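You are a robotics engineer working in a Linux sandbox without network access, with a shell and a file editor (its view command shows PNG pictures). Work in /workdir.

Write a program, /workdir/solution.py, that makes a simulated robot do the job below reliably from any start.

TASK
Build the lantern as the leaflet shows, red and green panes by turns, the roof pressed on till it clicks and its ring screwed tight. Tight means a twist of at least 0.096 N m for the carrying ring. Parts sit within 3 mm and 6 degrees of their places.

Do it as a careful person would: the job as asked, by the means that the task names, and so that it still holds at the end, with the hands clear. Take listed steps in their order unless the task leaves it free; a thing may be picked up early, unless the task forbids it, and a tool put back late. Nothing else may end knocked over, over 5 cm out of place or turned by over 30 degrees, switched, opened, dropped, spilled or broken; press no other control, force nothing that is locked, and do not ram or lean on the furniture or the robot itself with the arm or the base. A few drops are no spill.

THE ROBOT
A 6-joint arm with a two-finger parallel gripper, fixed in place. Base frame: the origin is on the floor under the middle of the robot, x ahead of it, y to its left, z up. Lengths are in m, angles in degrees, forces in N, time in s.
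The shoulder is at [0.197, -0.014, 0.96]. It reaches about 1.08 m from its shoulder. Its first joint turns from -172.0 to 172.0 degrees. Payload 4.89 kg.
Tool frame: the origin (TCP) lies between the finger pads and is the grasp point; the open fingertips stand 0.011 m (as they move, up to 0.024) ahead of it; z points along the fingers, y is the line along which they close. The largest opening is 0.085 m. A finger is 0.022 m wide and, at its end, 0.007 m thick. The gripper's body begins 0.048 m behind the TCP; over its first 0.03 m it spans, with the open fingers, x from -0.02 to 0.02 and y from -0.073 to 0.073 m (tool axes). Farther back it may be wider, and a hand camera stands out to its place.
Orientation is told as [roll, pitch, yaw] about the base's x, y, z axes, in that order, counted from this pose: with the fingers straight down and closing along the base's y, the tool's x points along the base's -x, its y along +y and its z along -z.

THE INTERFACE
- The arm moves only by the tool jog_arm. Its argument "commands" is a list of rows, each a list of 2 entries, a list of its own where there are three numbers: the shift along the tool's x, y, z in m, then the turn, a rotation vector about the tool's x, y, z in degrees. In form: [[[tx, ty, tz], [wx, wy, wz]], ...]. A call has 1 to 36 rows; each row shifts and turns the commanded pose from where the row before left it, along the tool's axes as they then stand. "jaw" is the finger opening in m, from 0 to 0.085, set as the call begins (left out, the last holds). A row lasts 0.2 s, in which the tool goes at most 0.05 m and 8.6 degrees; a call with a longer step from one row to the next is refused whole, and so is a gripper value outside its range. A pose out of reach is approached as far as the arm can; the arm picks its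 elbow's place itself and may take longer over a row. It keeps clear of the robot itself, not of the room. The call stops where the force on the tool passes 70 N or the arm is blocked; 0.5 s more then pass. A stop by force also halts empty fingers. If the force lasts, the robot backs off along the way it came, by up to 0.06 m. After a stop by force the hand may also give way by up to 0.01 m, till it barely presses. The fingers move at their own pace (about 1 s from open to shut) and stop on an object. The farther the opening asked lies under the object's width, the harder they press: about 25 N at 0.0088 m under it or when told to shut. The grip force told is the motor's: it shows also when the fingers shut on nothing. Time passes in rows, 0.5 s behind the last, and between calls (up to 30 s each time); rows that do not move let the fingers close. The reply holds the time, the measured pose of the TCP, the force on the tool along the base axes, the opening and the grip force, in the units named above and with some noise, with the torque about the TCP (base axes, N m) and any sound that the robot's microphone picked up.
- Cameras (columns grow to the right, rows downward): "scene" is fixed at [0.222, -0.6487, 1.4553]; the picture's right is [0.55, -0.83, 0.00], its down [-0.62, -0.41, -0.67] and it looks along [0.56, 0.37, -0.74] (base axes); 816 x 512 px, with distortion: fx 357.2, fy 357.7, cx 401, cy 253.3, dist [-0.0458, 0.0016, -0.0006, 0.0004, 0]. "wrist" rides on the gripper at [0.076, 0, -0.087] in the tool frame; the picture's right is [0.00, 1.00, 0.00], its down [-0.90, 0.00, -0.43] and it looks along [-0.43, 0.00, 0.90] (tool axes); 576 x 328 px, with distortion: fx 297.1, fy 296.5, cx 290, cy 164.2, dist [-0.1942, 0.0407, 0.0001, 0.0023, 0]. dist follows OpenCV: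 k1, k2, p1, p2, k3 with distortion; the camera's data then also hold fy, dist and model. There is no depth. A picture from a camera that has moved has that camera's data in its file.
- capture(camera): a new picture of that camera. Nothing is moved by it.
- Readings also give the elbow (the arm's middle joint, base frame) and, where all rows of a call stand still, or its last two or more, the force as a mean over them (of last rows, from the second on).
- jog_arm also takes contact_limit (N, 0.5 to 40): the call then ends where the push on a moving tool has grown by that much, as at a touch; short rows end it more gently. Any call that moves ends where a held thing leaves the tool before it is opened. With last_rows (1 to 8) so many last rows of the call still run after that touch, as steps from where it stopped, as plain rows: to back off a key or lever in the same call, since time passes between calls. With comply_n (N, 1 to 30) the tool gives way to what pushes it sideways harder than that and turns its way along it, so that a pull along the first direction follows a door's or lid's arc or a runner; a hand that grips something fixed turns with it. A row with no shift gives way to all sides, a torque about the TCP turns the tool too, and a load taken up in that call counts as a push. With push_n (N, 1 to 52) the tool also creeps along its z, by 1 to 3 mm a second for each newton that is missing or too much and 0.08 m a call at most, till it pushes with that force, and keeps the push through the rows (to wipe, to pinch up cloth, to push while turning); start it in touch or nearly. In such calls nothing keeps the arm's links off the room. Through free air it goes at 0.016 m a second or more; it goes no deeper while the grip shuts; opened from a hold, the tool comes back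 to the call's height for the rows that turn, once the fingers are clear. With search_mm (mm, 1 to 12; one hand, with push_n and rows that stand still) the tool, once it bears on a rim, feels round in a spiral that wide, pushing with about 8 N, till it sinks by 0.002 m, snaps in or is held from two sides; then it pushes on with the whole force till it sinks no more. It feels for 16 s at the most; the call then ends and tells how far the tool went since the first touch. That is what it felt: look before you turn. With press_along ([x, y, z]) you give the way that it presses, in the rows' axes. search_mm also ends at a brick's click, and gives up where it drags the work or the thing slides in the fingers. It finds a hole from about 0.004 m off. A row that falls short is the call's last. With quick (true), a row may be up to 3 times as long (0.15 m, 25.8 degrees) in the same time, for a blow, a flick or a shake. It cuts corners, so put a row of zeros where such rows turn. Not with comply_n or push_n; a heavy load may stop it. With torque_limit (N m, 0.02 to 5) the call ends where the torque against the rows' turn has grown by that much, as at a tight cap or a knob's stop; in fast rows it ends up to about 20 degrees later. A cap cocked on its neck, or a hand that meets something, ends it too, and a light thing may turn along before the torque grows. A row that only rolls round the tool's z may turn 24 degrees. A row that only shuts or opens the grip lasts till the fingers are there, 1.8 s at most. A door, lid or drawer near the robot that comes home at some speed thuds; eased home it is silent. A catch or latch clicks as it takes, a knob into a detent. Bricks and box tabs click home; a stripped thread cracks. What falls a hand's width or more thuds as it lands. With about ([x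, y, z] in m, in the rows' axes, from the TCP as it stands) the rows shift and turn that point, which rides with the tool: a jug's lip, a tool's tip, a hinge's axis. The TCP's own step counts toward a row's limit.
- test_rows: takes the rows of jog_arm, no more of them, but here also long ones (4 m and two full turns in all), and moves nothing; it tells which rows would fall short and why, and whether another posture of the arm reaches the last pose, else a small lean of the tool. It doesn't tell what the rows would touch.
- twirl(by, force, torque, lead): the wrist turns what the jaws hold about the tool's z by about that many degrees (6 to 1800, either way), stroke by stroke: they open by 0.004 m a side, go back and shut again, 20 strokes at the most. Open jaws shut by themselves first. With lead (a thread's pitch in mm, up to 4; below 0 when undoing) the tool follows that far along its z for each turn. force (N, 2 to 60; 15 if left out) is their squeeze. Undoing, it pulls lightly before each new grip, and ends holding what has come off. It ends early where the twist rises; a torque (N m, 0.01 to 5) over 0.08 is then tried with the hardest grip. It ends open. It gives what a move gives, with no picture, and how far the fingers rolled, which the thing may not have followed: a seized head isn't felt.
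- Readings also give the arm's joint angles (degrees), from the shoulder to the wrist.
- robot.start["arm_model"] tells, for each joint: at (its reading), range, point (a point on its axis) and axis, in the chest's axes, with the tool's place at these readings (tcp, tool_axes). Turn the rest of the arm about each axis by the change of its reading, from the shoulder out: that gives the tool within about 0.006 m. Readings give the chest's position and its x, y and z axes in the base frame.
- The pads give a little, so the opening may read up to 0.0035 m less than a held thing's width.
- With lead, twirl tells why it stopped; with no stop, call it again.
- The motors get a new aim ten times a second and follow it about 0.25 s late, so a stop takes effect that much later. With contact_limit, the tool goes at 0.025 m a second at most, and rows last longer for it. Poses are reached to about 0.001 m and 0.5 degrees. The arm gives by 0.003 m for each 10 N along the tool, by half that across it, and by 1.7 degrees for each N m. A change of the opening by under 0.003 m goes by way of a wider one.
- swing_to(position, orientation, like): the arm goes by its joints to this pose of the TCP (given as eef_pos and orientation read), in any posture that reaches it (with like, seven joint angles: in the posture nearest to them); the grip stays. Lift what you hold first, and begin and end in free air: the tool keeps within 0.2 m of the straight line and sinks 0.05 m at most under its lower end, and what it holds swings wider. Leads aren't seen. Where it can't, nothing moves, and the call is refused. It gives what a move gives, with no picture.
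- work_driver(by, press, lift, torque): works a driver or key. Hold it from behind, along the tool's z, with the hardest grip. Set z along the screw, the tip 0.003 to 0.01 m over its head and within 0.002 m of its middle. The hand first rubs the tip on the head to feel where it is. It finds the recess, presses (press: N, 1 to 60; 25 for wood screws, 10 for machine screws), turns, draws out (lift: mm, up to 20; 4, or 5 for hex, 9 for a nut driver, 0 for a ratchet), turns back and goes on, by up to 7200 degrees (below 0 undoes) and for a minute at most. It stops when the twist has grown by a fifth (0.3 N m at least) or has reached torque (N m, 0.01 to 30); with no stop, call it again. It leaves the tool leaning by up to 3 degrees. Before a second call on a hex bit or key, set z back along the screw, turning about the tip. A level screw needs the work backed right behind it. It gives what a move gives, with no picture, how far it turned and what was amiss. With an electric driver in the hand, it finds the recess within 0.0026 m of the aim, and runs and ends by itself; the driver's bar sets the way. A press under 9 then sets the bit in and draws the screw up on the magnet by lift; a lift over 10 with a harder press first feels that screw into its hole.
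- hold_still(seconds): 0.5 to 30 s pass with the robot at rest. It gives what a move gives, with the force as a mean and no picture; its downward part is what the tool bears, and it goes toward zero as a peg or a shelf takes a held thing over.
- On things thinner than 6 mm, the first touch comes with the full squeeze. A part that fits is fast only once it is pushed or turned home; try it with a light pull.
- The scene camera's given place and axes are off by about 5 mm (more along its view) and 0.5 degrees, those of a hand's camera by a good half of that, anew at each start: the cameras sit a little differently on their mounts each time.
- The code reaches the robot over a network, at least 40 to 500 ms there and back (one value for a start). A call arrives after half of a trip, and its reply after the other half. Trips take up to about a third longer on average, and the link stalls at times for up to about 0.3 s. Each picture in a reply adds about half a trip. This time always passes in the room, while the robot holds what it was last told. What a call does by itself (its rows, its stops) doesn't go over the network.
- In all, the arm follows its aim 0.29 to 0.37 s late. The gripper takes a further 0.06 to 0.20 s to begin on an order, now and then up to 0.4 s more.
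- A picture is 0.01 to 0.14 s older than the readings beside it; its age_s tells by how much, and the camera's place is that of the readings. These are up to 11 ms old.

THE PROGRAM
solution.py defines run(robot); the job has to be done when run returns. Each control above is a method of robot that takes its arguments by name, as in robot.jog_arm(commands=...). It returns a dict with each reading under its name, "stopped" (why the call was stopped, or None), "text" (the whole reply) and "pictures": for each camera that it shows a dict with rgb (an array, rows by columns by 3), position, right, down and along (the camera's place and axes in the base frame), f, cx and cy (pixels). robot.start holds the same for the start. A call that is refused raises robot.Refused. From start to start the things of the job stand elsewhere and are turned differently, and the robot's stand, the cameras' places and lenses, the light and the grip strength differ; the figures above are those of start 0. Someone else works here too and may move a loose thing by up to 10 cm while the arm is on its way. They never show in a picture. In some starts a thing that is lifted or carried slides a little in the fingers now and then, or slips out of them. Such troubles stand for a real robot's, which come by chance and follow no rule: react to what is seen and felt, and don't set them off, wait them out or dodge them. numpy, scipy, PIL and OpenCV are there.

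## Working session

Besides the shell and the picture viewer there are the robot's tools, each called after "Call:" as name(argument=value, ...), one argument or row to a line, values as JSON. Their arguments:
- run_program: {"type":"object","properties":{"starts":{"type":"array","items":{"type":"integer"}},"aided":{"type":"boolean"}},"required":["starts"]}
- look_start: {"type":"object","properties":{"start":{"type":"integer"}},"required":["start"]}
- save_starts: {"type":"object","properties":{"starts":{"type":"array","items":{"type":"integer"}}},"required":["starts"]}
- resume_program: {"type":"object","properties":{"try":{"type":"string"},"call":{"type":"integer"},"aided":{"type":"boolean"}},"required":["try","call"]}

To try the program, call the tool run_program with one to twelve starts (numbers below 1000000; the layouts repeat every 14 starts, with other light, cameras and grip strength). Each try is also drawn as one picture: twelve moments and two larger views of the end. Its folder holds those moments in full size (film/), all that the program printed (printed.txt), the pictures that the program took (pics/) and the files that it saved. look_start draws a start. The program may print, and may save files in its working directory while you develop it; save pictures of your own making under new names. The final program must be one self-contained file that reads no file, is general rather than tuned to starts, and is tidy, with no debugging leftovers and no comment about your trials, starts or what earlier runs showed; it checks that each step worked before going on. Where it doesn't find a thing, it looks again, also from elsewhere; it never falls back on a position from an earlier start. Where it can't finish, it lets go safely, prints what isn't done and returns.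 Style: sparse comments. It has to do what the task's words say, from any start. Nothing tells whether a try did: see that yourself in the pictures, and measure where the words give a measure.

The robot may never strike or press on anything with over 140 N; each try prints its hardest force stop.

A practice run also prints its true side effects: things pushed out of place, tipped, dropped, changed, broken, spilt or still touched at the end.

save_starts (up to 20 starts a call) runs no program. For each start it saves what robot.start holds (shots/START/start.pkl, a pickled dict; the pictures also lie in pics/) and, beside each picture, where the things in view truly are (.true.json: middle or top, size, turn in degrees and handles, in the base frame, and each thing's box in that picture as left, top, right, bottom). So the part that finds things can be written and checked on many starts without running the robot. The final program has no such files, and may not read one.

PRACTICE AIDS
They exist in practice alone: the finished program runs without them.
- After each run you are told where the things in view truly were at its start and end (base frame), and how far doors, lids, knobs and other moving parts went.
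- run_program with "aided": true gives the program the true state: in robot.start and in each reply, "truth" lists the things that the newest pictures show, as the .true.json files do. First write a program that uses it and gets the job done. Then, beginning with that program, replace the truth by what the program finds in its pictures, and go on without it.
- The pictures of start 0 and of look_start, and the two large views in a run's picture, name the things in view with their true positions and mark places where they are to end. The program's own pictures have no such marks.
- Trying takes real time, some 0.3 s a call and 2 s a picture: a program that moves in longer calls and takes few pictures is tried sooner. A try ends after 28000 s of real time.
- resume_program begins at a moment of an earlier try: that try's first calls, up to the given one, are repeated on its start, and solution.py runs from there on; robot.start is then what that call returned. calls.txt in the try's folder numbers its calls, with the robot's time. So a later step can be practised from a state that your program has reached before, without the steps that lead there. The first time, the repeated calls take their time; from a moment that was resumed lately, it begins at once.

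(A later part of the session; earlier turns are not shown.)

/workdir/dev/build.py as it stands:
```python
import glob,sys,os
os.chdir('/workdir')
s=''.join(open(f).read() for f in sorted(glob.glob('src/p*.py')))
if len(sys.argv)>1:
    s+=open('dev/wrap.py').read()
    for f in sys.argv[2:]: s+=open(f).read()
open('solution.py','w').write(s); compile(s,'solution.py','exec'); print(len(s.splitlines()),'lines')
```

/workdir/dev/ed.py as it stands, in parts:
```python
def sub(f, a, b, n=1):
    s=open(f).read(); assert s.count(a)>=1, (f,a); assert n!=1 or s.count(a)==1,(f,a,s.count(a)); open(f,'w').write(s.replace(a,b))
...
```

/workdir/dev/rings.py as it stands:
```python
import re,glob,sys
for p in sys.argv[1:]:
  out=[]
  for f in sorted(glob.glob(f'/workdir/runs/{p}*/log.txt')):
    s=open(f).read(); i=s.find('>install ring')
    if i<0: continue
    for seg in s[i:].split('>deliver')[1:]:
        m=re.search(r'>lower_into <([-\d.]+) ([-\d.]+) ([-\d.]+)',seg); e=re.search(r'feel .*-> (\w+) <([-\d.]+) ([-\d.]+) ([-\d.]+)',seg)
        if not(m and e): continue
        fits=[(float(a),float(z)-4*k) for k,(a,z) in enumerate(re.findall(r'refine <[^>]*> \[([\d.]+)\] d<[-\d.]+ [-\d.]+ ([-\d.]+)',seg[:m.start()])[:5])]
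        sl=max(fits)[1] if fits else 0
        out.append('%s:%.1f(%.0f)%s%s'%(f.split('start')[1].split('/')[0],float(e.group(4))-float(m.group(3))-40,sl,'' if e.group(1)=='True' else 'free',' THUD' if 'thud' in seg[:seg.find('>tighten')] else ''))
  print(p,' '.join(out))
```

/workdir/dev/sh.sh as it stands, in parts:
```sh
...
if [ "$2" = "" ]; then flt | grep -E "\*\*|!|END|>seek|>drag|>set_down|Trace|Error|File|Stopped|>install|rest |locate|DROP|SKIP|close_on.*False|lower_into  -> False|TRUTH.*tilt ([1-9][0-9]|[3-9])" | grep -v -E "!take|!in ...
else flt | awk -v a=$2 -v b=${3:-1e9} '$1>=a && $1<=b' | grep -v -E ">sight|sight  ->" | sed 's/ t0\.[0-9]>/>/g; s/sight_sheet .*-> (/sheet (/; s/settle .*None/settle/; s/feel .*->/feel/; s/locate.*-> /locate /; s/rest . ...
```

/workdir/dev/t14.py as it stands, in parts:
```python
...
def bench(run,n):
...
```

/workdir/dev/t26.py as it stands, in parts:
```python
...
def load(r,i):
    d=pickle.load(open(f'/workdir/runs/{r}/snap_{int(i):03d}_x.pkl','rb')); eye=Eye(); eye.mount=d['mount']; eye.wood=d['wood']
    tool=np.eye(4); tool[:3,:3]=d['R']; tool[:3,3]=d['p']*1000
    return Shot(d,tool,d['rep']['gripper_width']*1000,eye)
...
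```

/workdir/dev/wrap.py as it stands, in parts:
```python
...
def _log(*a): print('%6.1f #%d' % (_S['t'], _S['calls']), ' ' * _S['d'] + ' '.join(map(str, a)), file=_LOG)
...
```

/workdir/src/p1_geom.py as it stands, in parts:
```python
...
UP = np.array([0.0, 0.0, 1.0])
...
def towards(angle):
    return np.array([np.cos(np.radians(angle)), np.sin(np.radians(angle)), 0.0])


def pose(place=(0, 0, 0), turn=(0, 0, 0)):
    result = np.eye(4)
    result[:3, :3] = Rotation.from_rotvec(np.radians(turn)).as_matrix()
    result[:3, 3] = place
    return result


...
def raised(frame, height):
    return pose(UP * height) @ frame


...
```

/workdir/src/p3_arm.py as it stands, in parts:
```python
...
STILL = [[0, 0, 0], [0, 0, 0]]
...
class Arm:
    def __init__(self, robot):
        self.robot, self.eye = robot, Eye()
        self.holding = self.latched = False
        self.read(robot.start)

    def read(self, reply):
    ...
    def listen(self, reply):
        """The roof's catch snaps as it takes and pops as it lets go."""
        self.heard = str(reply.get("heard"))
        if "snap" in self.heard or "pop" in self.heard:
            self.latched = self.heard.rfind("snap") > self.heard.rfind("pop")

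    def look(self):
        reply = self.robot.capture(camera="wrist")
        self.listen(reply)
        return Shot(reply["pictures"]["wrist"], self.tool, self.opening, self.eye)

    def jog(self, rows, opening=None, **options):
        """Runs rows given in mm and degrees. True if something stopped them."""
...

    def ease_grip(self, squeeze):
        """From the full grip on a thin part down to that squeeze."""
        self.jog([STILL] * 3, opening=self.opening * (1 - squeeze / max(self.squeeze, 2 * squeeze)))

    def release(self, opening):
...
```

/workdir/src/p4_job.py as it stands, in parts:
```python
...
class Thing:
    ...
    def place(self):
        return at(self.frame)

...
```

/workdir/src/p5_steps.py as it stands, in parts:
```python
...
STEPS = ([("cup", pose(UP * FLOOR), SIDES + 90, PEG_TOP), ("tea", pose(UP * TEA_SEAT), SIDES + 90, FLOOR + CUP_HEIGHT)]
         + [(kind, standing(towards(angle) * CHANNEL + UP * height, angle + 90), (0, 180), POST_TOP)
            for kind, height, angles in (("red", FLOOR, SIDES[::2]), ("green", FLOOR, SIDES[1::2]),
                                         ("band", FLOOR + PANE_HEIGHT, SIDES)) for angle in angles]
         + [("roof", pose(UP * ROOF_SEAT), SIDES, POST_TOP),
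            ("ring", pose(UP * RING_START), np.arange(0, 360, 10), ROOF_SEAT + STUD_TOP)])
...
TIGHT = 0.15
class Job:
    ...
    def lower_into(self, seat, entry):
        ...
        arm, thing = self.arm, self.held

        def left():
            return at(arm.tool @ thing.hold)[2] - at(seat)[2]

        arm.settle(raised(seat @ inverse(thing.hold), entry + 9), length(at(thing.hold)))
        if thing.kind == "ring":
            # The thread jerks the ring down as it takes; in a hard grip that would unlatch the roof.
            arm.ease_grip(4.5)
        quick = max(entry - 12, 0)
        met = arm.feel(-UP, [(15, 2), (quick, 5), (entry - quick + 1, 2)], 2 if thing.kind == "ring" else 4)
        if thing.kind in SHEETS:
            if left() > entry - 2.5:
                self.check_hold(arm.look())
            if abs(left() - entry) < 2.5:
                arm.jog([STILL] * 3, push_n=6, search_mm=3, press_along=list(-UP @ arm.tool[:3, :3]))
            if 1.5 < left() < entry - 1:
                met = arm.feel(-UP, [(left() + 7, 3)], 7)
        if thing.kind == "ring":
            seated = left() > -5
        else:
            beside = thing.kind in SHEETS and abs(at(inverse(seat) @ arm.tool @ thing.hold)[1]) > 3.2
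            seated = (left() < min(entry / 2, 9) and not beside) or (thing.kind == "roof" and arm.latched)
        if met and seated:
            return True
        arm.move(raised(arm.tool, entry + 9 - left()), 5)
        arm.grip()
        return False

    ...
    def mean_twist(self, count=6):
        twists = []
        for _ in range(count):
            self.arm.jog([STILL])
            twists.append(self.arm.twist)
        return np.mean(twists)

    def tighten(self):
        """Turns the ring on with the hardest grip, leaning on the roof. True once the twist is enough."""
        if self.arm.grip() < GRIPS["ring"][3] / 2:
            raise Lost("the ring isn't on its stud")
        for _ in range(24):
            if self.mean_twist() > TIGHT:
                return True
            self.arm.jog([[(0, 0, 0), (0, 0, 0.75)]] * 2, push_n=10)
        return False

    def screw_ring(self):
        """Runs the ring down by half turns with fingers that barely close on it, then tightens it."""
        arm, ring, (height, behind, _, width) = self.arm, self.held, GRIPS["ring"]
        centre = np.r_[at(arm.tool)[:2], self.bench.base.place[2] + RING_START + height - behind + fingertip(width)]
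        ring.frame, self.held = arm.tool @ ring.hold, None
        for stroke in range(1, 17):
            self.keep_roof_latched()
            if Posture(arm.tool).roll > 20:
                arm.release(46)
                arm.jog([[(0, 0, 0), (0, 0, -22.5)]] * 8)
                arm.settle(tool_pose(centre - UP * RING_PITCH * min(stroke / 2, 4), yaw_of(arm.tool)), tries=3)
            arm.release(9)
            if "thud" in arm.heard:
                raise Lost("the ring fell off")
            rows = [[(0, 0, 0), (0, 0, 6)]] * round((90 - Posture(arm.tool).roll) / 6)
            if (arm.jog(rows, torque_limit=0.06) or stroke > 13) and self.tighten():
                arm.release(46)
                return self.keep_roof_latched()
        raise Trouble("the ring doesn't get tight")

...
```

```bash
cd /workdir && for s in 0 5 6 9 11 12; do echo "=== $s"; awk '/DROP slide/{f=1} f' runs/038_start$s/log.txt | grep -v -E "snap [0-9]|refine|sight|base_stayed|locate" | sed 's/ t0\.[0-9]>/>/g; s/settle .*None/settle/; s/feel .*->/feel/; s/  */ /g' | cut -c1-150 | awk '/>find/{print; exit} {print}' | head -42; done
```

```text
=== 0
 144.0 #89 DROP slide 11.861528652181732
 145.5 #90 >deliver <0.0 0.0 172.4 y0.0>,..,3.10
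 147.6 #92 deliver -> False 
 147.6 #92 >set_down 
 147.6 #92 resting_place ring@<495.7 -729.2 739.7 y39.9>,[] -> <477.9 -699.1 739.7 y-239.1> 
 154.1 #94 settle miss[0.07 0.67 0.38]
 158.4 #96 feel True <477.4 -698.3 792.2 y-59.0> F[ 0.4 -0.1 0.6]
 159.8 #97 let_go -> None F[-0.09 -0.02 0.33]
 161.5 #98 >measure_base 
 176.9 #104 >grip ring@<477.9 -699.1 739.7 y-239.1>,True
 186.7 #108 settle miss[-0.4 -0.34 -0.47]
 189.0 #109 feel False <478.7 -699.2 779.8 y-58.1> F[-0.3 0. -0.8]
 191.2 #111 settle miss[0.6 0.26 0.03]
 193.2 #112 grip -> 6.30 
 193.2 #112 close_on (<477.8 -698.9 779.6 y-58.4>,30,6,True) -> True 
 194.7 #113 >deliver <0.0 0.0 172.4 y0.0>,..,3.10
 201.3 #116 DROP off stud
 201.3 #116 >lower_into <680.3 -344.1 912.1 y-222.6>,3.10
 205.6 #120 settle miss[ 0.1 -0.12 -0.02]
 209.8 #123 feel True <680.2 -344.0 957.1 y-42.8> F[-0.2 0.6 0.7]
 209.8 #123 lower_into -> True 
 209.8 #123 deliver -> True 
 209.8 #123 >screw_ring 
 214.7 #125 ** {'heard': 'thud, thud'} <680.2 -344.0 957.2 y-132.6> w10.0
 220.7 #129 settle miss[ 0.07 -0.07 0.03]
 236.3 #136 settle miss[ 0.45 0.05 -0.07]
 248.7 #140 settle miss[-0.13 -0.33 -0.07]
 264.1 #147 settle miss[0.74 0.16 0.43]
 280.0 #154 settle miss[ 0.02 -0.13 -0.37]
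 294.7 #160 settle miss[ 0.4 -0.1 0.23]
 310.5 #167 settle miss[-0.58 0.03 0.33]
 326.3 #174 settle miss[-0.75 -0.25 0.23]
 342.0 #181 settle miss[-0.06 0.66 0.13]
 355.5 #186 settle miss[ 0.4 -0.15 -0.57]
 371.0 #193 settle miss[0.22 0.22 0.73]
 386.8 #200 settle miss[-0.43 0.42 -0.37]
 399.7 #204 settle miss[-0.15 -0.35 0.03]
 408.3 #206 >tighten 
 409.8 #207 grip -> 0.20 
 409.8 #207 !tighten Lost the ring isn't on its stud
 409.8 #207 !screw_ring Lost the ring isn't on its stud
 409.8 #207 >recover ring@<680.3 -343.9 916.1 y-222.8>,[ 680.58 -348.57 912.08]
=== 5
 271.0 #149 DROP slide 14.537898504495388
 272.7 #150 >deliver <0.0 0.0 172.4 y0.0>,..,3.10
 275.1 #152 deliver -> False 
 275.1 #152 >set_down 
 275.1 #152 resting_place ring@<658.6 -597.9 740.4 y-252.7>,[] -> <633.9 -579.6 740.4 y-225.3> 
 280.4 #154 settle miss[ 0.8 -0.55 0.54]
 284.8 #156 feel True <634.2 -580.1 794.8 y-45.1> F[0.3 0.8 0.5]
 286.5 #157 let_go -> None F[ 0.16 0.01 -0.06]
 288.4 #158 >measure_base 
 304.8 #164 >grip ring@<633.9 -579.6 740.4 y-225.3>,True
 315.4 #168 settle miss[ 0.25 0.36 -0.06]
 317.9 #169 feel False <633.8 -582.5 780.4 y-46.6> F[ 0.2 0.2 -0.2]
 321.9 #172 settle miss[ 0.58 -0.27 1.24]
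 324.0 #173 grip -> 5.90 
 324.0 #173 close_on (<634.6 -580.5 780.3 y-46.8>,30,6,True) -> True 
 325.8 #174 >deliver <0.0 0.0 172.4 y0.0>,..,3.10
 332.6 #177 DROP off stud
 332.6 #177 >lower_into <809.5 -321.5 912.8 y-210.0>,3.10
 333.7 #178 settle miss[ 0.07 -0.22 -0.35]
 338.5 #181 feel True <809.0 -320.9 956.7 y-30.0> F[-0.4 0.1 1.1]
 338.5 #181 lower_into -> True 
 338.5 #181 deliver -> True 
 338.5 #181 >screw_ring 
 340.5 #182 ** {'heard': 'thud, thud'} <809.0 -320.9 956.7 y-30.0> w10.0
 340.5 #182 !screw_ring Lost the ring fell off
 340.5 #182 >recover ring@<809.2 -321.1 916.6 y-210.0>,[ 813.73 -323.08 912.8 ]
 340.5 #182 >find ring@<809.2 -321.1 916.6 y-210.0>
=== 6
 198.8 #124 DROP slide 7.4388375102425925
 200.3 #125 >deliver <0.0 0.0 172.4 y0.0>,..,3.10
 202.3 #127 deliver -> False 
 202.3 #127 >set_down 
 202.3 #127 resting_place ring@<379.0 -591.1 739.7 y33.1>,[] -> <345.7 -626.8 739.7 y-245.5> 
 208.7 #129 settle miss[ 0.43 0.68 -0.51]
 212.7 #131 feel True <348.1 -627.3 786.9 y-65.6> F[1. 0.2 1. ]
 214.1 #132 let_go -> None F[-0.02 -0.04 0.2 ]
 215.8 #133 >measure_base 
 230.8 #139 >grip ring@<345.7 -626.8 739.7 y-245.5>,True
 239.7 #142 settle miss[ 0.26 -0.18 0.67]
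 241.9 #143 feel False <346.9 -625.6 779.6 y-65.1> F[-0.4 0. 0.3]
 243.0 #144 settle miss[0.36 0.02 0.07]
 244.9 #145 grip -> 6.30 
 244.9 #145 close_on (<347.9 -626.5 779.7 y-65.3>,30,6,True) -> True 
 246.3 #146 >deliver <0.0 0.0 172.4 y0.0>,..,3.10
 253.7 #149 DROP off stud
 253.7 #149 >lower_into <758.4 -294.8 912.1 y-208.1>,3.10
 258.8 #154 settle miss[ 0.04 -0.17 -0.33]
 260.6 #155 ** {'heard': 'thud, thud'} <758.5 -294.6 964.9 y-28.0> w5.7
 263.3 #156 feel False <758.5 -294.5 945.4 y-28.0> F[ 0.7 -0.1 -0.1]
 266.2 #158 !grip Lost it slipped out of the fingers
 266.2 #158 !lower_into Lost it slipped out of the fingers
 266.2 #158 !deliver Lost it slipped out of the fingers
 266.2 #158 >recover ring@<347.9 -626.5 739.7 y-245.3>,[ 762.82 -295.73 912.13]
 267.5 #159 let_go -> None F[0.09 0.05 0.28]
 267.5 #159 >find ring@<758.3 -294.5 924.6 y-208.0>
=== 9
 177.9 #109 DROP slide 6.9859178445040016
 179.4 #110 >deliver <0.0 0.0 172.4 y0.0>,..,3.10
 181.6 #112 deliver -> False 
 181.6 #112 >set_down 
 181.6 #112 resting_place ring@<574.4 -536.7 740.3 y-250.6>,[] -> <574.3 -543.1 740.3 y-226.6> 
 187.7 #115 settle miss[ 0.09 -0.57 0.49]
 191.9 #117 feel True <574.0 -542.1 786.7 y-46.7> F[ 0.3 -0.4 0.8]
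 193.3 #118 let_go -> None F[-0.3 0.02 0.11]
 195.0 #119 >measure_base 
 210.2 #125 >grip ring@<574.3 -543.1 740.3 y-226.6>,True
 222.4 #131 settle miss[0.24 0.7 0.55]
 224.8 #132 feel False <573.2 -543.3 780.4 y-47.0> F[0.2 0.4 0.1]
 225.9 #133 settle miss[ 0.54 -0.4 -0.45]
 228.1 #134 grip -> 6.10 
 228.1 #134 close_on (<573.9 -542.1 780.2 y-47.1>,30,6,True) -> True 
 229.7 #135 >deliver <0.0 0.0 172.4 y0.0>,..,3.10
 236.6 #138 DROP off stud
 236.6 #138 >lower_into <746.4 -214.6 912.7 y-209.3>,3.10
 239.9 #141 settle miss[0.22 0.22 0.4 ]
 244.3 #144 feel True <745.6 -214.5 956.9 y-29.4> F[ 0.6 -0.1 0.3]
 244.3 #144 lower_into -> True 
 244.3 #144 deliver -> True 
 244.3 #144 >screw_ring 
 245.4 #145 ** {'heard': 'thud'} <746.4 -215.0 956.9 y-29.4> w9.9
 245.4 #145 !screw_ring Lost the ring fell off
 245.4 #145 >recover ring@<746.2 -214.9 916.3 y-209.4>,[ 748.35 -218.64 912.7 ]
 245.4 #145 >find ring@<746.2 -214.9 916.3 y-209.4>
=== 11
 309.5 #152 DROP slide 9.314338815675
 311.3 #153 >deliver <0.0 0.0 172.4 y0.0>,..,3.10
 313.7 #155 deliver -> False 
 313.7 #155 >set_down 
 313.7 #155 resting_place ring@<463.7 -480.4 739.6 y-11.8>,[] -> <488.4 -493.4 739.6 y-49.0> 
 320.1 #157 settle miss[-0.26 0.64 0.67]
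 324.7 #159 feel True <488.5 -493.5 788.4 y-49.1> F[-0.2 0.5 -0.3]
 326.3 #160 let_go -> None F[-0.27 -0.22 -0.15]
 328.3 #161 >measure_base 
 345.2 #167 >grip ring@<488.4 -493.4 739.6 y-49.0>,True
 357.0 #171 settle miss[ 0.45 0.07 -0.11]
 359.6 #172 feel False <488.7 -495.0 777.5 y-49.3> F[-0.1 -0.5 0.1]
 363.8 #175 settle miss[ 0.3 -0.03 -0.21]
 366.0 #176 grip -> 6.00 
 366.0 #176 close_on (<489.2 -494.0 779.6 y-49.1>,30,6,True) -> True 
 367.8 #177 >deliver <0.0 0.0 172.4 y0.0>,..,3.10
 375.3 #180 DROP off stud
 375.3 #180 >lower_into <710.9 -187.5 912.0 y-29.9>,3.10
 377.9 #182 settle miss[0.25 0.21 0.6 ]
 383.1 #185 feel True <711.7 -187.3 956.8 y-29.7> F[ 0.7 -0.1 0.7]
 383.1 #185 lower_into -> True 
 383.1 #185 deliver -> True 
 383.1 #185 >screw_ring 
 399.2 #193 settle miss[0.71 0.05 0.79]
 404.2 #195 ** stopped in row 7: the held thing left the tool {} <710.5 -185.9 952.2 y27.1> w9.6
 404.2 #195 >tighten 
 406.2 #196 grip -> 5.90 
 413.4 #202 mean_twist -> 0.00 
 422.0 #209 mean_twist -> 0.04 
 430.6 #216 mean_twist -> 0.01 
 439.3 #223 mean_twist -> 0.02 
 440.7 #224 ** {'heard': 'pop'} <710.4 -185.8 952.8 y20.8> w5.9
 447.9 #230 mean_twist -> 0.01 
 456.6 #237 mean_twist -> 0.02 
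 465.2 #244 mean_twist -> 0.03 
 473.8 #251 mean_twist -> 0.02 
 482.4 #258 mean_twist -> 0.04 
 491.1 #265 mean_twist -> 0.02 
 499.7 #272 mean_twist -> 0.02 
 508.3 #279 mean_twist -> 0.03 
 516.9 #286 mean_twist -> 0.02 
 525.5 #293 mean_twist -> 0.03 
=== 12
 204.6 #118 DROP slide 11.038930350361625
 206.2 #119 >deliver <0.0 0.0 172.4 y0.0>,..,3.10
 208.4 #121 deliver -> False 
 208.4 #121 >set_down 
 208.4 #121 resting_place ring@<548.1 -510.4 740.6 y-201.3>,[] -> <574.1 -543.2 740.6 y-226.6> 
 213.4 #123 settle miss[-0.14 0.27 -0.32]
 218.0 #125 feel True <574.4 -544.7 792.0 y-46.5> F[0.4 1.6 1.1]
 219.6 #126 let_go -> None F[ 0.01 0.08 -0.18]
 221.3 #127 >measure_base 
 237.3 #133 >grip ring@<574.1 -543.2 740.6 y-226.6>,True
 250.0 #139 settle miss[0.4 0.51 0.29]
 252.4 #140 feel False <574.9 -545.3 781.4 y-46.6> F[-0.2 -0.2 -0.6]
 252.4 #140 settle miss[-0.1 0.31 -0.81]
 254.4 #141 grip -> 6.10 
 254.4 #141 close_on (<574.8 -544.9 780.6 y-46.7>,30,6,True) -> True 
 256.0 #142 >deliver <0.0 0.0 172.4 y0.0>,..,3.10
 262.6 #145 DROP off stud
 262.6 #145 >lower_into <733.0 -239.3 913.0 y-211.8>,3.10
 270.8 #152 settle miss[ 0.16 0.39 -0.32]
 275.4 #155 feel True <734.2 -239.7 956.8 y-31.9> F[ 0.7 -0.4 0.2]
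 275.4 #155 lower_into -> True 
 275.4 #155 deliver -> True 
 275.4 #155 >screw_ring 
 276.6 #156 ** {'heard': 'thud'} <733.2 -239.9 956.8 y-31.9> w9.8
 276.6 #156 !screw_ring Lost the ring fell off
 276.6 #156 >recover ring@<733.8 -239.6 915.5 y-211.9>,[ 737.54 -239.22 913.05]
 276.6 #156 >find ring@<733.8 -239.6 915.5 y-211.9>
```

```bash
cd /workdir && awk '/>install ring/{f=1} f' runs/037_start137/log.txt | grep -v -E "sight|base_stayed|locate" | sed 's/ t0\.[0-9]>/>/g; s/settle .*None/settle/; s/feel .*->/feel/; s/  */ /g' | cut -c1-170 | awk '/>find/{print; exit} {print}' | head -50; echo; awk '$1>=252 && $1<=267' runs/038_start6/joints.txt | sed -E 's/\[[^]]*\] w/w/' | cut -c1-170; python3 dev/rings.py 027 030 033 037; grep -n "RING\|STUD\|\"ring\"" src/p1_geom.py src/p4_job.py
```

```text
 817.0 #445 >install ring,<0.0 0.0 172.4 y0.0>,..,175.50
 817.0 #445 >grip ring@<464.4 -480.2 739.5 y-189.9>
 821.5 #447 snap 87
 821.5 #447 refine <464.3 -480.2 739.5 y-190.8> [0.97] d<0.1 0.0 0.0 y-0.9>
 825.6 #450 settle miss[-0.08 -0.09 0.22]
 827.9 #451 feel False <464.3 -480.2 779.6 y-10.6> F[-0.4 -0.1 0.1]
 827.9 #451 settle miss[ 0.02 -0.09 -0.18]
 829.8 #452 grip -> 6.10 
 829.8 #452 close_on (<464.3 -480.2 779.4 y-10.8>,30,6,True) -> True 
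 831.3 #453 >deliver <0.0 0.0 172.4 y0.0>,..,3.10
 833.6 #455 snap 88
 833.6 #455 refine <462.9 -479.5 936.2 y-190.6> [0.73] d<0.7 -0.3 -4.3 y0.0>
 833.6 #455 refine <463.5 -479.7 934.8 y-190.6> [0.77] d<0.1 -0.2 -1.7 y0.0>
 833.6 #455 refine <464.1 -479.8 933.5 y-190.6> [0.81] d<-0.5 -0.2 1.0 y0.0>
 833.6 #455 refine <464.7 -479.9 932.2 y-190.6> [0.8] d<-1.1 -0.3 3.7 y0.0>
 833.6 #455 refine <463.5 -480.0 924.1 y-190.6> [0.08] d<0.0 0.1 -0.4 y0.0>
 838.7 #456 >lower_into <807.2 -208.0 911.9 y-207.5>,3.10
 839.6 #457 settle miss[ 0.11 -0.17 -0.58]
 843.3 #460 feel True <807.2 -208.1 968.7 y-27.7> F[ 0.5 0.5 -0.7]
 843.3 #460 lower_into -> True 
 843.3 #460 deliver -> True 
 843.3 #460 >screw_ring 
 845.1 #461 ** {'heard': 'thud'} <807.2 -208.1 968.9 y-27.7> w10.0
 853.9 #465 settle miss[ 0.13 -0.19 0.32]
 868.7 #471 settle miss[-0.13 -0.41 0.12]
 882.3 #476 settle miss[ 0.02 -0.2 0.22]
 897.0 #482 settle miss[ 0.3 -0.2 0.02]
 909.5 #486 settle miss[0.11 0.15 0.62]
 922.0 #490 settle miss[-0.25 0.31 -0.28]
 936.7 #496 settle miss[ 0.2 0.4 -0.58]
 950.2 #501 settle miss[-0.13 -0.08 0.02]
 962.8 #505 settle miss[ 0.07 -0.28 0.72]
 978.6 #512 settle miss[ 0.6 -0.1 -0.08]
 994.4 #519 settle miss[ 0.42 0.63 -0.58]
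1010.5 #526 settle miss[0.14 0.13 0.32]
1023.0 #530 settle miss[-0.1 -0.3 0.12]
1031.2 #532 >tighten 
1032.9 #533 grip -> 0.00 
1032.9 #533 !tighten Lost the ring isn't on its stud
1032.9 #533 !screw_ring Lost the ring isn't on its stud
1032.9 #533 >recover ring@<807.0 -208.1 921.0 y-207.7>,[ 807.24 -207.97 911.88]
1032.9 #533 >find ring@<807.0 -208.1 921.0 y-207.7>

253.7 #149 <762.8 -295.6 974.1 y-28.0 t0.1> w6.3 F[-0.9, 0.3, -0.4] T[0.0, -0.01, 0.0] 
254.5 #150 <758.2 -294.6 965.7 y-28.0 t0.1> w6.3 F[0.3, 0.3, -0.7] T[0.0, 0.02, 0.03] 
255.6 #151 <758.7 -295.4 964.1 y-28.0 t0.1> w6.3 F[0.3, -0.2, -1.3] T[-0.01, 0.02, 0.01] 
256.6 #152 <758.9 -295.1 964.9 y-28.0 t0.1> w6.3 F[-0.3, 0.5, -0.5] T[0.0, 0.0, 0.01] 
257.7 #153 <758.9 -295.1 964.8 y-28.0 t0.1> w6.3 F[-0.3, -0.3, 0.6] T[-0.01, -0.01, 0.01] 
258.8 #154 <758.5 -294.6 964.9 y-28.0 t0.1> w6.3 F[0.6, 0.3, -0.1] T[-0.02, 0.0, 0.0] 
260.6 #155 <758.5 -294.6 964.9 y-28.0 t0.1> w5.7 F[0.06, 0.1, 0.15] T[-0.01, 0.01, -0.01] 
263.3 #156 <758.5 -294.5 945.4 y-28.0 t0.1> w5.7 F[0.7, -0.1, -0.1] T[0.0, -0.05, -0.04] 
264.8 #157 <758.4 -294.5 964.9 y-28.0 t0.1> w5.7 F[-0.8, 0.5, -0.2] T[0.0, -0.03, -0.01] 
266.2 #158 <758.4 -294.5 964.9 y-28.0 t0.1> w0.0 F[0.14, 0.03, 0.12] T[-0.04, -0.03, -0.01] 
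027 100:0.3(-0) 101:0.6(2) 103:0.4(0) 104:1.3(1) 105:0.7(-3) 106:0.3(-0) 107:0.7(1) 108:1.2(1) 109:0.3(0) 110:0.9(0) 111:8.8(1)
030 112:0.5(2) 113:1.3(1) 114:1.3(-1) 115:0.1(1) 116:0.8(0) 117:0.8(-1) 118:9.2(1) 119:21.0(-16) 120:2.8(0) 121:0.7(-1) 122:2.1(1) 123:0.4(-0)
033 124:1.0(1) 125:0.3(1) 126:1.4(1) 127:2.0(1) 128:0.5(0) 129:0.3(-2) 130:0.6(0) 131:2.4(-0) 132:0.5(1) 133:6.0(0) 134:0.7(-0) 135:0.7(-0)
037 136:0.3(1) 137:16.8(-7) THUD 138:7.6(1) 139:0.7(0) 140:0.4(2) 141:1.5(1) 142:0.6(2) 143:0.3(0) 144:0.9(-1) 145:0.3(0) 146:1.2(-1) 147:0.4(0)
src/p1_geom.py:20:CUP_HEIGHT, TEA_HEIGHT, STUD_TOP, PEG_TOP, HOOP_WIDTH = 50.2, 17.0, 73.5, 28.0, 35.0
src/p1_geom.py:21:TEA_SEAT, ROOF_SEAT, RING_START, RING_PITCH = 61.0, 102.0, 172.4, 1.0
src/p1_geom.py:25:         "band": "pierced band", "roof": "roof", "ring": "carrying ring"}
src/p1_geom.py:149:             lathe([(12.2, 40), (12.2, 64.5)]), lathe([(2.2, 50), (2.2, STUD_TOP)], 12)],
src/p1_geom.py:152:    "ring": [lathe([(10.15, 0), (10.15, 3.1), (7.3, 5.7)], 24),
src/p1_geom.py:159:LYING_TILTS = {"cup": (80, 180), "ring": (101,)}
src/p1_geom.py:160:PERIOD = {"base": 60, "roof": 60, "ring": 180, "rack": 180}
src/p4_job.py:4:GRIPS = {"cup": (46, 13, 62, 43.6), "tea": (13.5, 5, 56, 38.1), "roof": (58, 5.5, 44, 25.5), "ring": (31, 15, 30, 6),
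src/p4_job.py:62:    if kind == "ring":
src/p4_job.py:141:        yaws = np.arange(0, PERIOD.get(thing.kind, 1), {"rack": 5, "ring": 30}.get(thing.kind, 10))
src/p4_job.py:162:        for kind in ("roof", "cup", "ring", "tea"):
src/p4_job.py:253:        elif thing.kind in SHEETS or thing.kind == "ring":
```

```bash
cd /workdir && python3 - <<'E'
import pickle,glob,re
for r in ['038_start6','038_start0','038_start5','038_start9','038_start11','038_start12','037_start137','037_start138','037_start139','037_start140']:
    out=[]
    for f in sorted(glob.glob(f'runs/{r}/snap_*')):
        d=pickle.load(open(f,'rb'))['rep']
        if 0.005<d['gripper_width']<0.007: out.append((round(d['time']),d['gripper_width'],d['grasp_force']))
    print(r,out)
E
grep -n "5\.7" runs/038_start6/calls.txt | head -5; sed -n 154,160p runs/038_start6/calls.txt | cut -c1-250
```

```text
038_start6 [(202, 0.0057, 37.8), (249, 0.0063, 38.7)]
038_start0 [(148, 0.0056, 23.1), (197, 0.0063, 23.7)]
038_start5 [(275, 0.0059, 24.2), (328, 0.0059, 24.6)]
038_start9 [(182, 0.0058, 41.1), (232, 0.0061, 42.0)]
038_start11 [(314, 0.0056, 25.3), (370, 0.006, 25.8)]
038_start12 [(208, 0.0055, 31.5), (258, 0.0061, 31.8)]
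037_start137 [(834, 0.0061, 22.9)]
037_start138 [(599, 0.0063, 36.8)]
037_start139 [(749, 0.006, 36.5)]
037_start140 [(892, 0.0059, 19.8)]
122:122 195.7 s jog_arm
154 258.8 s jog_arm
155 260.6 s jog_arm
156 263.3 s jog_arm
157 264.8 s jog_arm
158 266.2 s jog_arm
159 267.5 s jog_arm
160 272.6 s jog_arm
```

```bash
cd /workdir && for f in runs/03[037]*/log.txt; do awk '/>tighten/{printf "| "} /mean_twist/{printf "%s ", $NF} /pop/{printf "POP "} END{print ""}' $f; done | cut -c1-150; awk '$1>=525' runs/038_start11/log.txt | grep -v -E "snap [0-9]|refine|settle|mean_twist" | cut -c1-140 | head -30; cat dev/ed.py
```

```text
| 0.15 0.16 
| 0.14 0.17 
| 0.19 
| 0.14 0.16 
| 0.16 
POP | 0.11 0.14 0.17 
| 0.10 0.14 0.17 
| 0.15 
| 0.16 
| 0.17 
POP | 0.15 0.16 
| 0.14 0.15 
| 0.15 0.17 
| 0.13 0.16 
| 0.17 
| 0.19 
| 0.17 
| 0.14 0.16 
| 0.15 
| 0.14 POP 0.16 | 0.61 
| 0.16 
| 0.11 0.16 
| 0.15 
| 0.08 0.09 0.10 0.11 0.13 0.15 
| 0.42 
| 
| 0.01 0.01 0.01 0.02 0.03 0.02 0.03 0.02 0.02 0.02 0.04 0.03 | 0.14 0.17 
| 0.14 0.17 
| 0.17 
| 0.15 0.16 
| 0.14 0.17 
| 0.14 0.17 
POP | 0.16 
| 0.15 0.17 
| 0.15 0.16 
| 0.14 0.16 
 613.2 #364   tighten  -> False 
 623.6 #370    **  {'heard': 'snap'} <709.8 -183.3 918.2 y-8.9 t0.5> w25.6
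 623.6 #370   grip  -> 25.60 
 623.6 #370   >press_roof 
 755.5 #414   ** stopped in row 30: the torque grew by the amount asked {} <713.2 -188.6 948.1 y-108.5 t0.3> w10.0
 755.5 #414   >tighten 
 761.9 #415    grip  -> 7.50 
 812.1 #456   tighten  -> True 
 817.5 #459 END real 566 s, cpu 23 mount [-1.1   0.77 -1.6 ]
def sub(f, a, b, n=1):
    s=open(f).read(); assert s.count(a)>=1, (f,a); assert n!=1 or s.count(a)==1,(f,a,s.count(a)); open(f,'w').write(s.replace(a,b))
p1,p2,p3,p4,p5=['/workdir/src/'+x for x in ('p1_geom.py','p2_vision.py','p3_arm.py','p4_job.py','p5_steps.py')]
```

```bash
cd /workdir && python3 - <<'E'
exec(open('dev/ed.py').read())
sub(p3,'''    def ease_grip(self, squeeze):
        """From the full grip on a thin part down to that squeeze."""
        self.jog([STILL] * 3, opening=self.opening * (1 - squeeze / max(self.squeeze, 2 * squeeze)))
''','''    def ease_grip(self, width, squeeze):
        """From the full grip on a thin part down to about that squeeze."""
        self.jog([STILL] * 3, opening=width - max(width * squeeze / max(self.squeeze, 2 * squeeze), 1))
''')
sub(p5,'arm.ease_grip(4.5)','arm.ease_grip(thing.grasp.width, 4.5)')
sub(p3,'''        self.holding = self.latched = False
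''','''        self.holding = self.latched = False
        self.thuds = 0
''')
sub(p3,'''        """The roof's catch snaps as it takes and pops as it lets go."""
        self.heard = str(reply.get("heard"))
        if "snap" in self.heard or "pop" in self.heard:
            self.latched = self.heard.rfind("snap") > self.heard.rfind("pop")
''','''        """The roof's catch snaps as it takes and pops as it lets go; what falls thuds."""
        heard = str(reply.get("heard"))
        self.thuds += heard.count("thud")
        if "snap" in heard or "pop" in heard:
            self.latched = heard.rfind("snap") > heard.rfind("pop")
''')
sub(p5,'''        ring.frame, self.held = arm.tool @ ring.hold, None
''','''        ring.frame, self.held, thuds = arm.tool @ ring.hold, None, arm.thuds
''')
sub(p5,'''            if "thud" in arm.heard:
''','''            if arm.thuds > thuds:
''')
sub(p5,'''        for _ in range(24):
            if self.mean_twist() > TIGHT:
                return True
''','''        for step in range(24):
            twist = self.mean_twist()
            if twist > TIGHT or (step > 3 and twist < 0.05):
                return twist > TIGHT
''')
sub(p5,'''            seated = left() > -5
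''','''            seated = -5 < left() < 3
''')
E
cat > dev/x_ring.py <<'E'
# roof and ring only; ring slides unseen (early contact), then is once set beside its stud
_X = {'high': False, 'off': False, 'blind': False}
_grip0, _close0, _lower, _chk = Job.grip, Job.close_on, Job.lower_into, Job.check_hold
del STEPS[2:-2]
def _grip2(self, thing, sighted=True):
    high = thing.kind == 'ring' and not _X['high']
    if high:
        _X['high'] = _X['blind'] = True; h = 5 + abs(self.bench.base.place[0] * 100) % 8
        Job.close_on = lambda s, g: _close0(s, g._replace(tool=raised(g.tool, h)))
    _grip0(self, thing, sighted); Job.close_on = _close0
    if high: thing.hold = thing.hold @ pose(UP * h); _log('DROP slide', h)
def _chk2(self, shot):
    return 0 if _X['blind'] else _chk(self, shot)
def _lower2(self, seat, entry):
    if self.held.kind == 'ring':
        if _X['blind']: _X['blind'] = False
        elif not _X['off']:
            _X['off'] = True; _log('DROP off stud')
            seat = pose(towards(abs(self.bench.base.place[1] * 1000) % 360) * 4.5) @ seat
    r = _lower(self, seat, entry)
    if self.held.kind == 'ring': self.arm.look()
    return r
Job.grip, Job.lower_into, Job.check_hold = _grip2, _lower2, _chk2
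E
python3 dev/build.py dev dev/x_ring.py
```

```text
1871 lines
```

Call:
run_program(
  starts=[0,5,6,9,11,12],
  aided=true,
)

```text
start 0: the program ran to its end; ended at 184 s after 116 calls; force stops 2, the hardest at 89 N; side effects: none; picture: runs/039_start0/film.png
truly, at the start (base frame, m): lantern base middle [0.681, -0.349, 0.795], turned -113.0 degrees; red glass pane middle [0.841, -0.035, 0.779], turned -45.0 degrees; red glass pane middle [0.813, -0.064, 0.779], turned -45.0 degrees; green glass pane middle [0.785, -0.092, 0.779], turned -45.0 degrees; red glass pane middle [0.757, -0.12, 0.779], turned -45.0 degrees; green glass pane middle [0.728, -0.148, 0.779], turned -45.0 degrees; green glass pane middle [0.7, -0.177, 0.779], turned -45.0 degrees; pierced band middle [0.46, -0.417, 0.762], turned -45.0 degrees; pierced band middle [0.431, -0.445, 0.762], turned -45.0 degrees; pierced band middle [0.403, -0.474, 0.762], turned -45.0 degrees; pierced band middle [0.375, -0.502, 0.762], turned -45.0 degrees; pierced band middle [0.346, -0.53, 0.762], turned -45.0 degrees; pierced band middle [0.318, -0.559, 0.762], turned -45.0 degrees; candle cup middle [0.898, -0.125, 0.765], turned -2.0 degrees; tea light middle [0.859, -0.205, 0.748], turned -41.0 degrees; lantern roof middle [0.6, -0.54, 0.777], turned 127.0 degrees
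truly, at the end (base frame, m): lantern base middle [0.681, -0.349, 0.795], turned -113.0 degrees; red glass pane middle [0.841, -0.035, 0.779], turned -45.0 degrees; red glass pane middle [0.813, -0.064, 0.779], turned -45.0 degrees; green glass pane middle [0.785, -0.092, 0.779], turned -45.0 degrees; red glass pane middle [0.757, -0.12, 0.779], turned -45.0 degrees; green glass pane middle [0.728, -0.148, 0.779], turned -45.0 degrees; green glass pane middle [0.7, -0.177, 0.779], turned -45.0 degrees; pierced band middle [0.346, -0.53, 0.762], turned -45.0 degrees; pierced band middle [0.318, -0.559, 0.762], turned -45.0 degrees; candle cup middle [0.681, -0.348, 0.783], turned -16.0 degrees; tea light middle [0.681, -0.349, 0.809], turned -49.0 degrees; lantern roof middle [0.478, -0.703, 0.777], turned 111.0 degrees; carrying ring middle [0.478, -0.702, 0.835], turned 121.0 degrees; leaflet middle [0.867, -0.701, 0.873], turned -139.0 degrees
Stopped: the arm was stopped on its way: stopped in row 24: the force on the tool passed its limit at 89 N (the readings are from after the stop); the commanded pose is now the measured one. Not fitted: carrying ring.

start 5: the program ran to its end; ended at 295 s after 161 calls; force stops 2, the hardest at 90 N; side effects: none; picture: runs/039_start5/film.png
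truly, at the start (base frame, m): lantern base middle [0.874, -0.329, 0.795], turned 91.0 degrees; red glass pane middle [1.018, 0.071, 0.779], turned -45.0 degrees; red glass pane middle [0.99, 0.042, 0.779], turned -45.0 degrees; green glass pane middle [0.962, 0.014, 0.779], turned -45.0 degrees; red glass pane middle [0.933, -0.014, 0.779], turned -45.0 degrees; green glass pane middle [0.905, -0.042, 0.779], turned -45.0 degrees; green glass pane middle [0.877, -0.071, 0.779], turned -45.0 degrees; pierced band middle [0.636, -0.311, 0.762], turned -45.0 degrees; pierced band middle [0.608, -0.339, 0.762], turned -45.0 degrees; pierced band middle [0.58, -0.368, 0.762], turned -45.0 degrees; pierced band middle [0.552, -0.396, 0.762], turned -45.0 degrees; pierced band middle [0.523, -0.424, 0.762], turned -45.0 degrees; pierced band middle [0.495, -0.453, 0.762], turned -45.0 degrees; candle cup middle [0.796, -0.196, 0.765], turned -33.0 degrees; tea light middle [0.972, -0.116, 0.748], turned -51.0 degrees; lantern roof middle [0.735, -0.478, 0.777], turned 23.0 degrees
truly, at the end (base frame, m): lantern base middle [0.813, -0.323, 0.795], turned 70.0 degrees; red glass pane middle [1.018, 0.071, 0.779], turned -45.0 degrees; red glass pane middle [0.99, 0.042, 0.779], turned -45.0 degrees; green glass pane middle [0.962, 0.014, 0.779], turned -45.0 degrees; red glass pane middle [0.933, -0.014, 0.779], turned -45.0 degrees; green glass pane middle [0.905, -0.042, 0.779], turned -45.0 degrees; green glass pane middle [0.877, -0.071, 0.779], turned -45.0 degrees; pierced band middle [0.636, -0.311, 0.762], turned -45.0 degrees; pierced band middle [0.608, -0.339, 0.762], turned -45.0 degrees; pierced band middle [0.58, -0.368, 0.762], turned -45.0 degrees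; pierced band middle [0.552, -0.396, 0.762], turned -45.0 degrees; pierced band middle [0.523, -0.424, 0.762], turned -45.0 degrees; pierced band middle [0.495, -0.453, 0.762], turned -45.0 degrees; candle cup middle [0.813, -0.322, 0.783], turned -37.0 degrees; tea light middle [0.813, -0.322, 0.809], turned -65.0 degrees; lantern roof middle [0.635, -0.581, 0.777], turned -5.0 degrees
Stopped: the arm was stopped on its way: stopped in row 21: the force on the tool passed its limit at 70 N (the readings are from after the stop); the commanded pose is now the measured one. Not fitted: carrying ring.

start 6: the program ran to its end; ended at 629 s after 379 calls; force stops 0; side effects: none; picture: runs/039_start6/film.png
truly, at the start (base frame, m): lantern base middle [0.763, -0.296, 0.795], turned -38.0 degrees; red glass pane middle [0.948, 0.0, 0.779], turned -45.0 degrees; red glass pane middle [0.919, -0.028, 0.779], turned -45.0 degrees; green glass pane middle [0.891, -0.057, 0.779], turned -45.0 degrees; red glass pane middle [0.863, -0.085, 0.779], turned -45.0 degrees; green glass pane middle [0.834, -0.113, 0.779], turned -45.0 degrees; green glass pane middle [0.806, -0.141, 0.779], turned -45.0 degrees; pierced band middle [0.566, -0.382, 0.762], turned -45.0 degrees; pierced band middle [0.537, -0.41, 0.762], turned -45.0 degrees; pierced band middle [0.509, -0.438, 0.762], turned -45.0 degrees; pierced band middle [0.481, -0.467, 0.762], turned -45.0 degrees; pierced band middle [0.453, -0.495, 0.762], turned -45.0 degrees; pierced band middle [0.424, -0.523, 0.762], turned -45.0 degrees; candle cup middle [0.981, -0.288, 0.765], turned -101.0 degrees; tea light middle [0.967, -0.182, 0.748], turned 154.0 degrees; lantern roof middle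 [0.618, -0.559, 0.777], turned 113.0 degrees
truly, at the end (base frame, m): lantern base middle [0.763, -0.296, 0.795], turned -38.0 degrees; red glass pane middle [0.948, 0.0, 0.779], turned -45.0 degrees; red glass pane middle [0.919, -0.028, 0.779], turned -45.0 degrees; green glass pane middle [0.891, -0.057, 0.779], turned -45.0 degrees; red glass pane middle [0.863, -0.085, 0.779], turned -45.0 degrees; green glass pane middle [0.834, -0.113, 0.779], turned -45.0 degrees; green glass pane middle [0.806, -0.141, 0.779], turned -45.0 degrees; pierced band middle [0.566, -0.382, 0.762], turned -45.0 degrees; pierced band middle [0.537, -0.41, 0.762], turned -45.0 degrees; pierced band middle [0.509, -0.438, 0.762], turned -45.0 degrees; pierced band middle [0.481, -0.467, 0.762], turned -45.0 degrees; candle cup middle [0.762, -0.296, 0.783], turned -91.0 degrees; lantern roof middle [0.763, -0.296, 0.879], turned 142.0 degrees; carrying ring middle [0.763, -0.296, 0.933], turned -21.0 degrees; leaflet middle [0.968, -0.578, 0.873], turned -130.0 degrees

start 9: the program ran to its end; ended at 467 s after 258 calls; force stops 0; side effects: none; picture: runs/039_start9/film.png
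truly, at the start (base frame, m): lantern base middle [0.748, -0.218, 0.795], turned 151.0 degrees; red glass pane middle [1.018, 0.071, 0.779], turned -45.0 degrees; red glass pane middle [0.99, 0.042, 0.779], turned -45.0 degrees; green glass pane middle [0.962, 0.014, 0.779], turned -45.0 degrees; red glass pane middle [0.933, -0.014, 0.779], turned -45.0 degrees; green glass pane middle [0.905, -0.042, 0.779], turned -45.0 degrees; green glass pane middle [0.877, -0.071, 0.779], turned -45.0 degrees; pierced band middle [0.636, -0.311, 0.762], turned -45.0 degrees; pierced band middle [0.608, -0.339, 0.762], turned -45.0 degrees; pierced band middle [0.58, -0.368, 0.762], turned -45.0 degrees; pierced band middle [0.552, -0.396, 0.762], turned -45.0 degrees; pierced band middle [0.523, -0.424, 0.762], turned -45.0 degrees; pierced band middle [0.495, -0.453, 0.762], turned -45.0 degrees; candle cup middle [0.896, -0.425, 0.765], turned -104.0 degrees; tea light middle [0.911, -0.247, 0.748], turned 19.0 degrees; lantern roof middle [0.711, -0.488, 0.777], turned -150.0 degrees
truly, at the end (base frame, m): lantern base middle [0.748, -0.218, 0.795], turned 151.0 degrees; red glass pane middle [1.018, 0.071, 0.779], turned -45.0 degrees; red glass pane middle [0.99, 0.042, 0.779], turned -45.0 degrees; green glass pane middle [0.962, 0.014, 0.779], turned -45.0 degrees; red glass pane middle [0.933, -0.014, 0.779], turned -45.0 degrees; green glass pane middle [0.905, -0.042, 0.779], turned -45.0 degrees; green glass pane middle [0.877, -0.071, 0.779], turned -45.0 degrees; pierced band middle [0.636, -0.311, 0.762], turned -45.0 degrees; pierced band middle [0.608, -0.339, 0.762], turned -45.0 degrees; pierced band middle [0.58, -0.368, 0.762], turned -45.0 degrees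; pierced band middle [0.552, -0.396, 0.762], turned -45.0 degrees; pierced band middle [0.523, -0.424, 0.762], turned -45.0 degrees; pierced band middle [0.495, -0.453, 0.762], turned -45.0 degrees; candle cup middle [0.748, -0.219, 0.783], turned -76.0 degrees; lantern roof middle [0.748, -0.218, 0.879], turned -149.0 degrees; carrying ring middle [0.748, -0.218, 0.933], turned -23.0 degrees

start 11: the program ran to its end; ended at 297 s after 149 calls; force stops 2, the hardest at 70 N; side effects: none; picture: runs/039_start11/film.png
truly, at the start (base frame, m): lantern base middle [0.807, -0.208, 0.795], turned 92.0 degrees; red glass pane middle [0.912, 0.106, 0.779], turned -45.0 degrees; red glass pane middle [0.884, 0.078, 0.779], turned -45.0 degrees; green glass pane middle [0.856, 0.049, 0.779], turned -45.0 degrees; red glass pane middle [0.827, 0.021, 0.779], turned -45.0 degrees; green glass pane middle [0.799, -0.007, 0.779], turned -45.0 degrees; green glass pane middle [0.771, -0.035, 0.779], turned -45.0 degrees; pierced band middle [0.53, -0.276, 0.762], turned -45.0 degrees; pierced band middle [0.502, -0.304, 0.762], turned -45.0 degrees; pierced band middle [0.474, -0.332, 0.762], turned -45.0 degrees; pierced band middle [0.445, -0.361, 0.762], turned -45.0 degrees; pierced band middle [0.417, -0.389, 0.762], turned -45.0 degrees; pierced band middle [0.389, -0.417, 0.762], turned -45.0 degrees; candle cup middle [0.659, -0.392, 0.765], turned -144.0 degrees; tea light middle [1.037, 0.06, 0.748], turned 75.0 degrees; lantern roof middle [0.634, -0.598, 0.777], turned 60.0 degrees
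truly, at the end (base frame, m): lantern base middle [0.807, -0.208, 0.795], turned 92.0 degrees; red glass pane middle [0.912, 0.106, 0.779], turned -45.0 degrees; red glass pane middle [0.884, 0.078, 0.779], turned -45.0 degrees; green glass pane middle [0.856, 0.049, 0.779], turned -45.0 degrees; red glass pane middle [0.827, 0.021, 0.779], turned -45.0 degrees; green glass pane middle [0.799, -0.007, 0.779], turned -45.0 degrees; green glass pane middle [0.771, -0.035, 0.779], turned -45.0 degrees; pierced band middle [0.53, -0.276, 0.762], turned -45.0 degrees; pierced band middle [0.502, -0.304, 0.762], turned -45.0 degrees; pierced band middle [0.474, -0.332, 0.762], turned -45.0 degrees; pierced band middle [0.445, -0.361, 0.762], turned -45.0 degrees; pierced band middle [0.417, -0.389, 0.762], turned -45.0 degrees; pierced band middle [0.389, -0.417, 0.762], turned -45.0 degrees; candle cup middle [0.806, -0.208, 0.783], turned -108.0 degrees; tea light middle [0.805, -0.207, 0.809], turned -56.0 degrees; lantern roof middle [0.474, -0.506, 0.777], turned 69.0 degrees
Stopped: the arm was stopped on its way: stopped in row 25: the force on the tool passed its limit at 70 N (the readings are from after the stop); the commanded pose is now the measured one. Not fitted: carrying ring.

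start 12: the program ran to its end; ended at 209 s after 124 calls; force stops 2, the hardest at 94 N; side effects: none; picture: runs/039_start12/film.png
truly, at the start (base frame, m): lantern base middle [0.75, -0.146, 0.795], turned 3.0 degrees; red glass pane middle [1.018, 0.071, 0.779], turned -45.0 degrees; red glass pane middle [0.99, 0.042, 0.779], turned -45.0 degrees; green glass pane middle [0.962, 0.014, 0.779], turned -45.0 degrees; red glass pane middle [0.933, -0.014, 0.779], turned -45.0 degrees; green glass pane middle [0.905, -0.042, 0.779], turned -45.0 degrees; green glass pane middle [0.877, -0.071, 0.779], turned -45.0 degrees; pierced band middle [0.636, -0.311, 0.762], turned -45.0 degrees; pierced band middle [0.608, -0.339, 0.762], turned -45.0 degrees; pierced band middle [0.58, -0.368, 0.762], turned -45.0 degrees; pierced band middle [0.552, -0.396, 0.762], turned -45.0 degrees; pierced band middle [0.523, -0.424, 0.762], turned -45.0 degrees; pierced band middle [0.495, -0.453, 0.762], turned -45.0 degrees; candle cup middle [0.929, -0.266, 0.765], turned 127.0 degrees; tea light middle [0.95, -0.158, 0.748], turned -144.0 degrees; lantern roof middle [0.693, -0.456, 0.777], turned 123.0 degrees
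truly, at the end (base frame, m): lantern base middle [0.75, -0.146, 0.795], turned 3.0 degrees; pierced band middle [0.636, -0.311, 0.762], turned -45.0 degrees; pierced band middle [0.608, -0.339, 0.762], turned -45.0 degrees; pierced band middle [0.58, -0.368, 0.762], turned -45.0 degrees; pierced band middle [0.552, -0.396, 0.762], turned -45.0 degrees; pierced band middle [0.523, -0.424, 0.762], turned -45.0 degrees; pierced band middle [0.495, -0.453, 0.762], turned -45.0 degrees; candle cup middle [0.75, -0.146, 0.783], turned 117.0 degrees; lantern roof middle [0.577, -0.544, 0.777], turned 103.0 degrees; carrying ring middle [0.577, -0.544, 0.835], turned -47.0 degrees
Stopped: the arm was stopped on its way: stopped in row 25: the force on the tool passed its limit at 70 N (the readings are from after the stop); the commanded pose is now the measured one. Not fitted: carrying ring.
```

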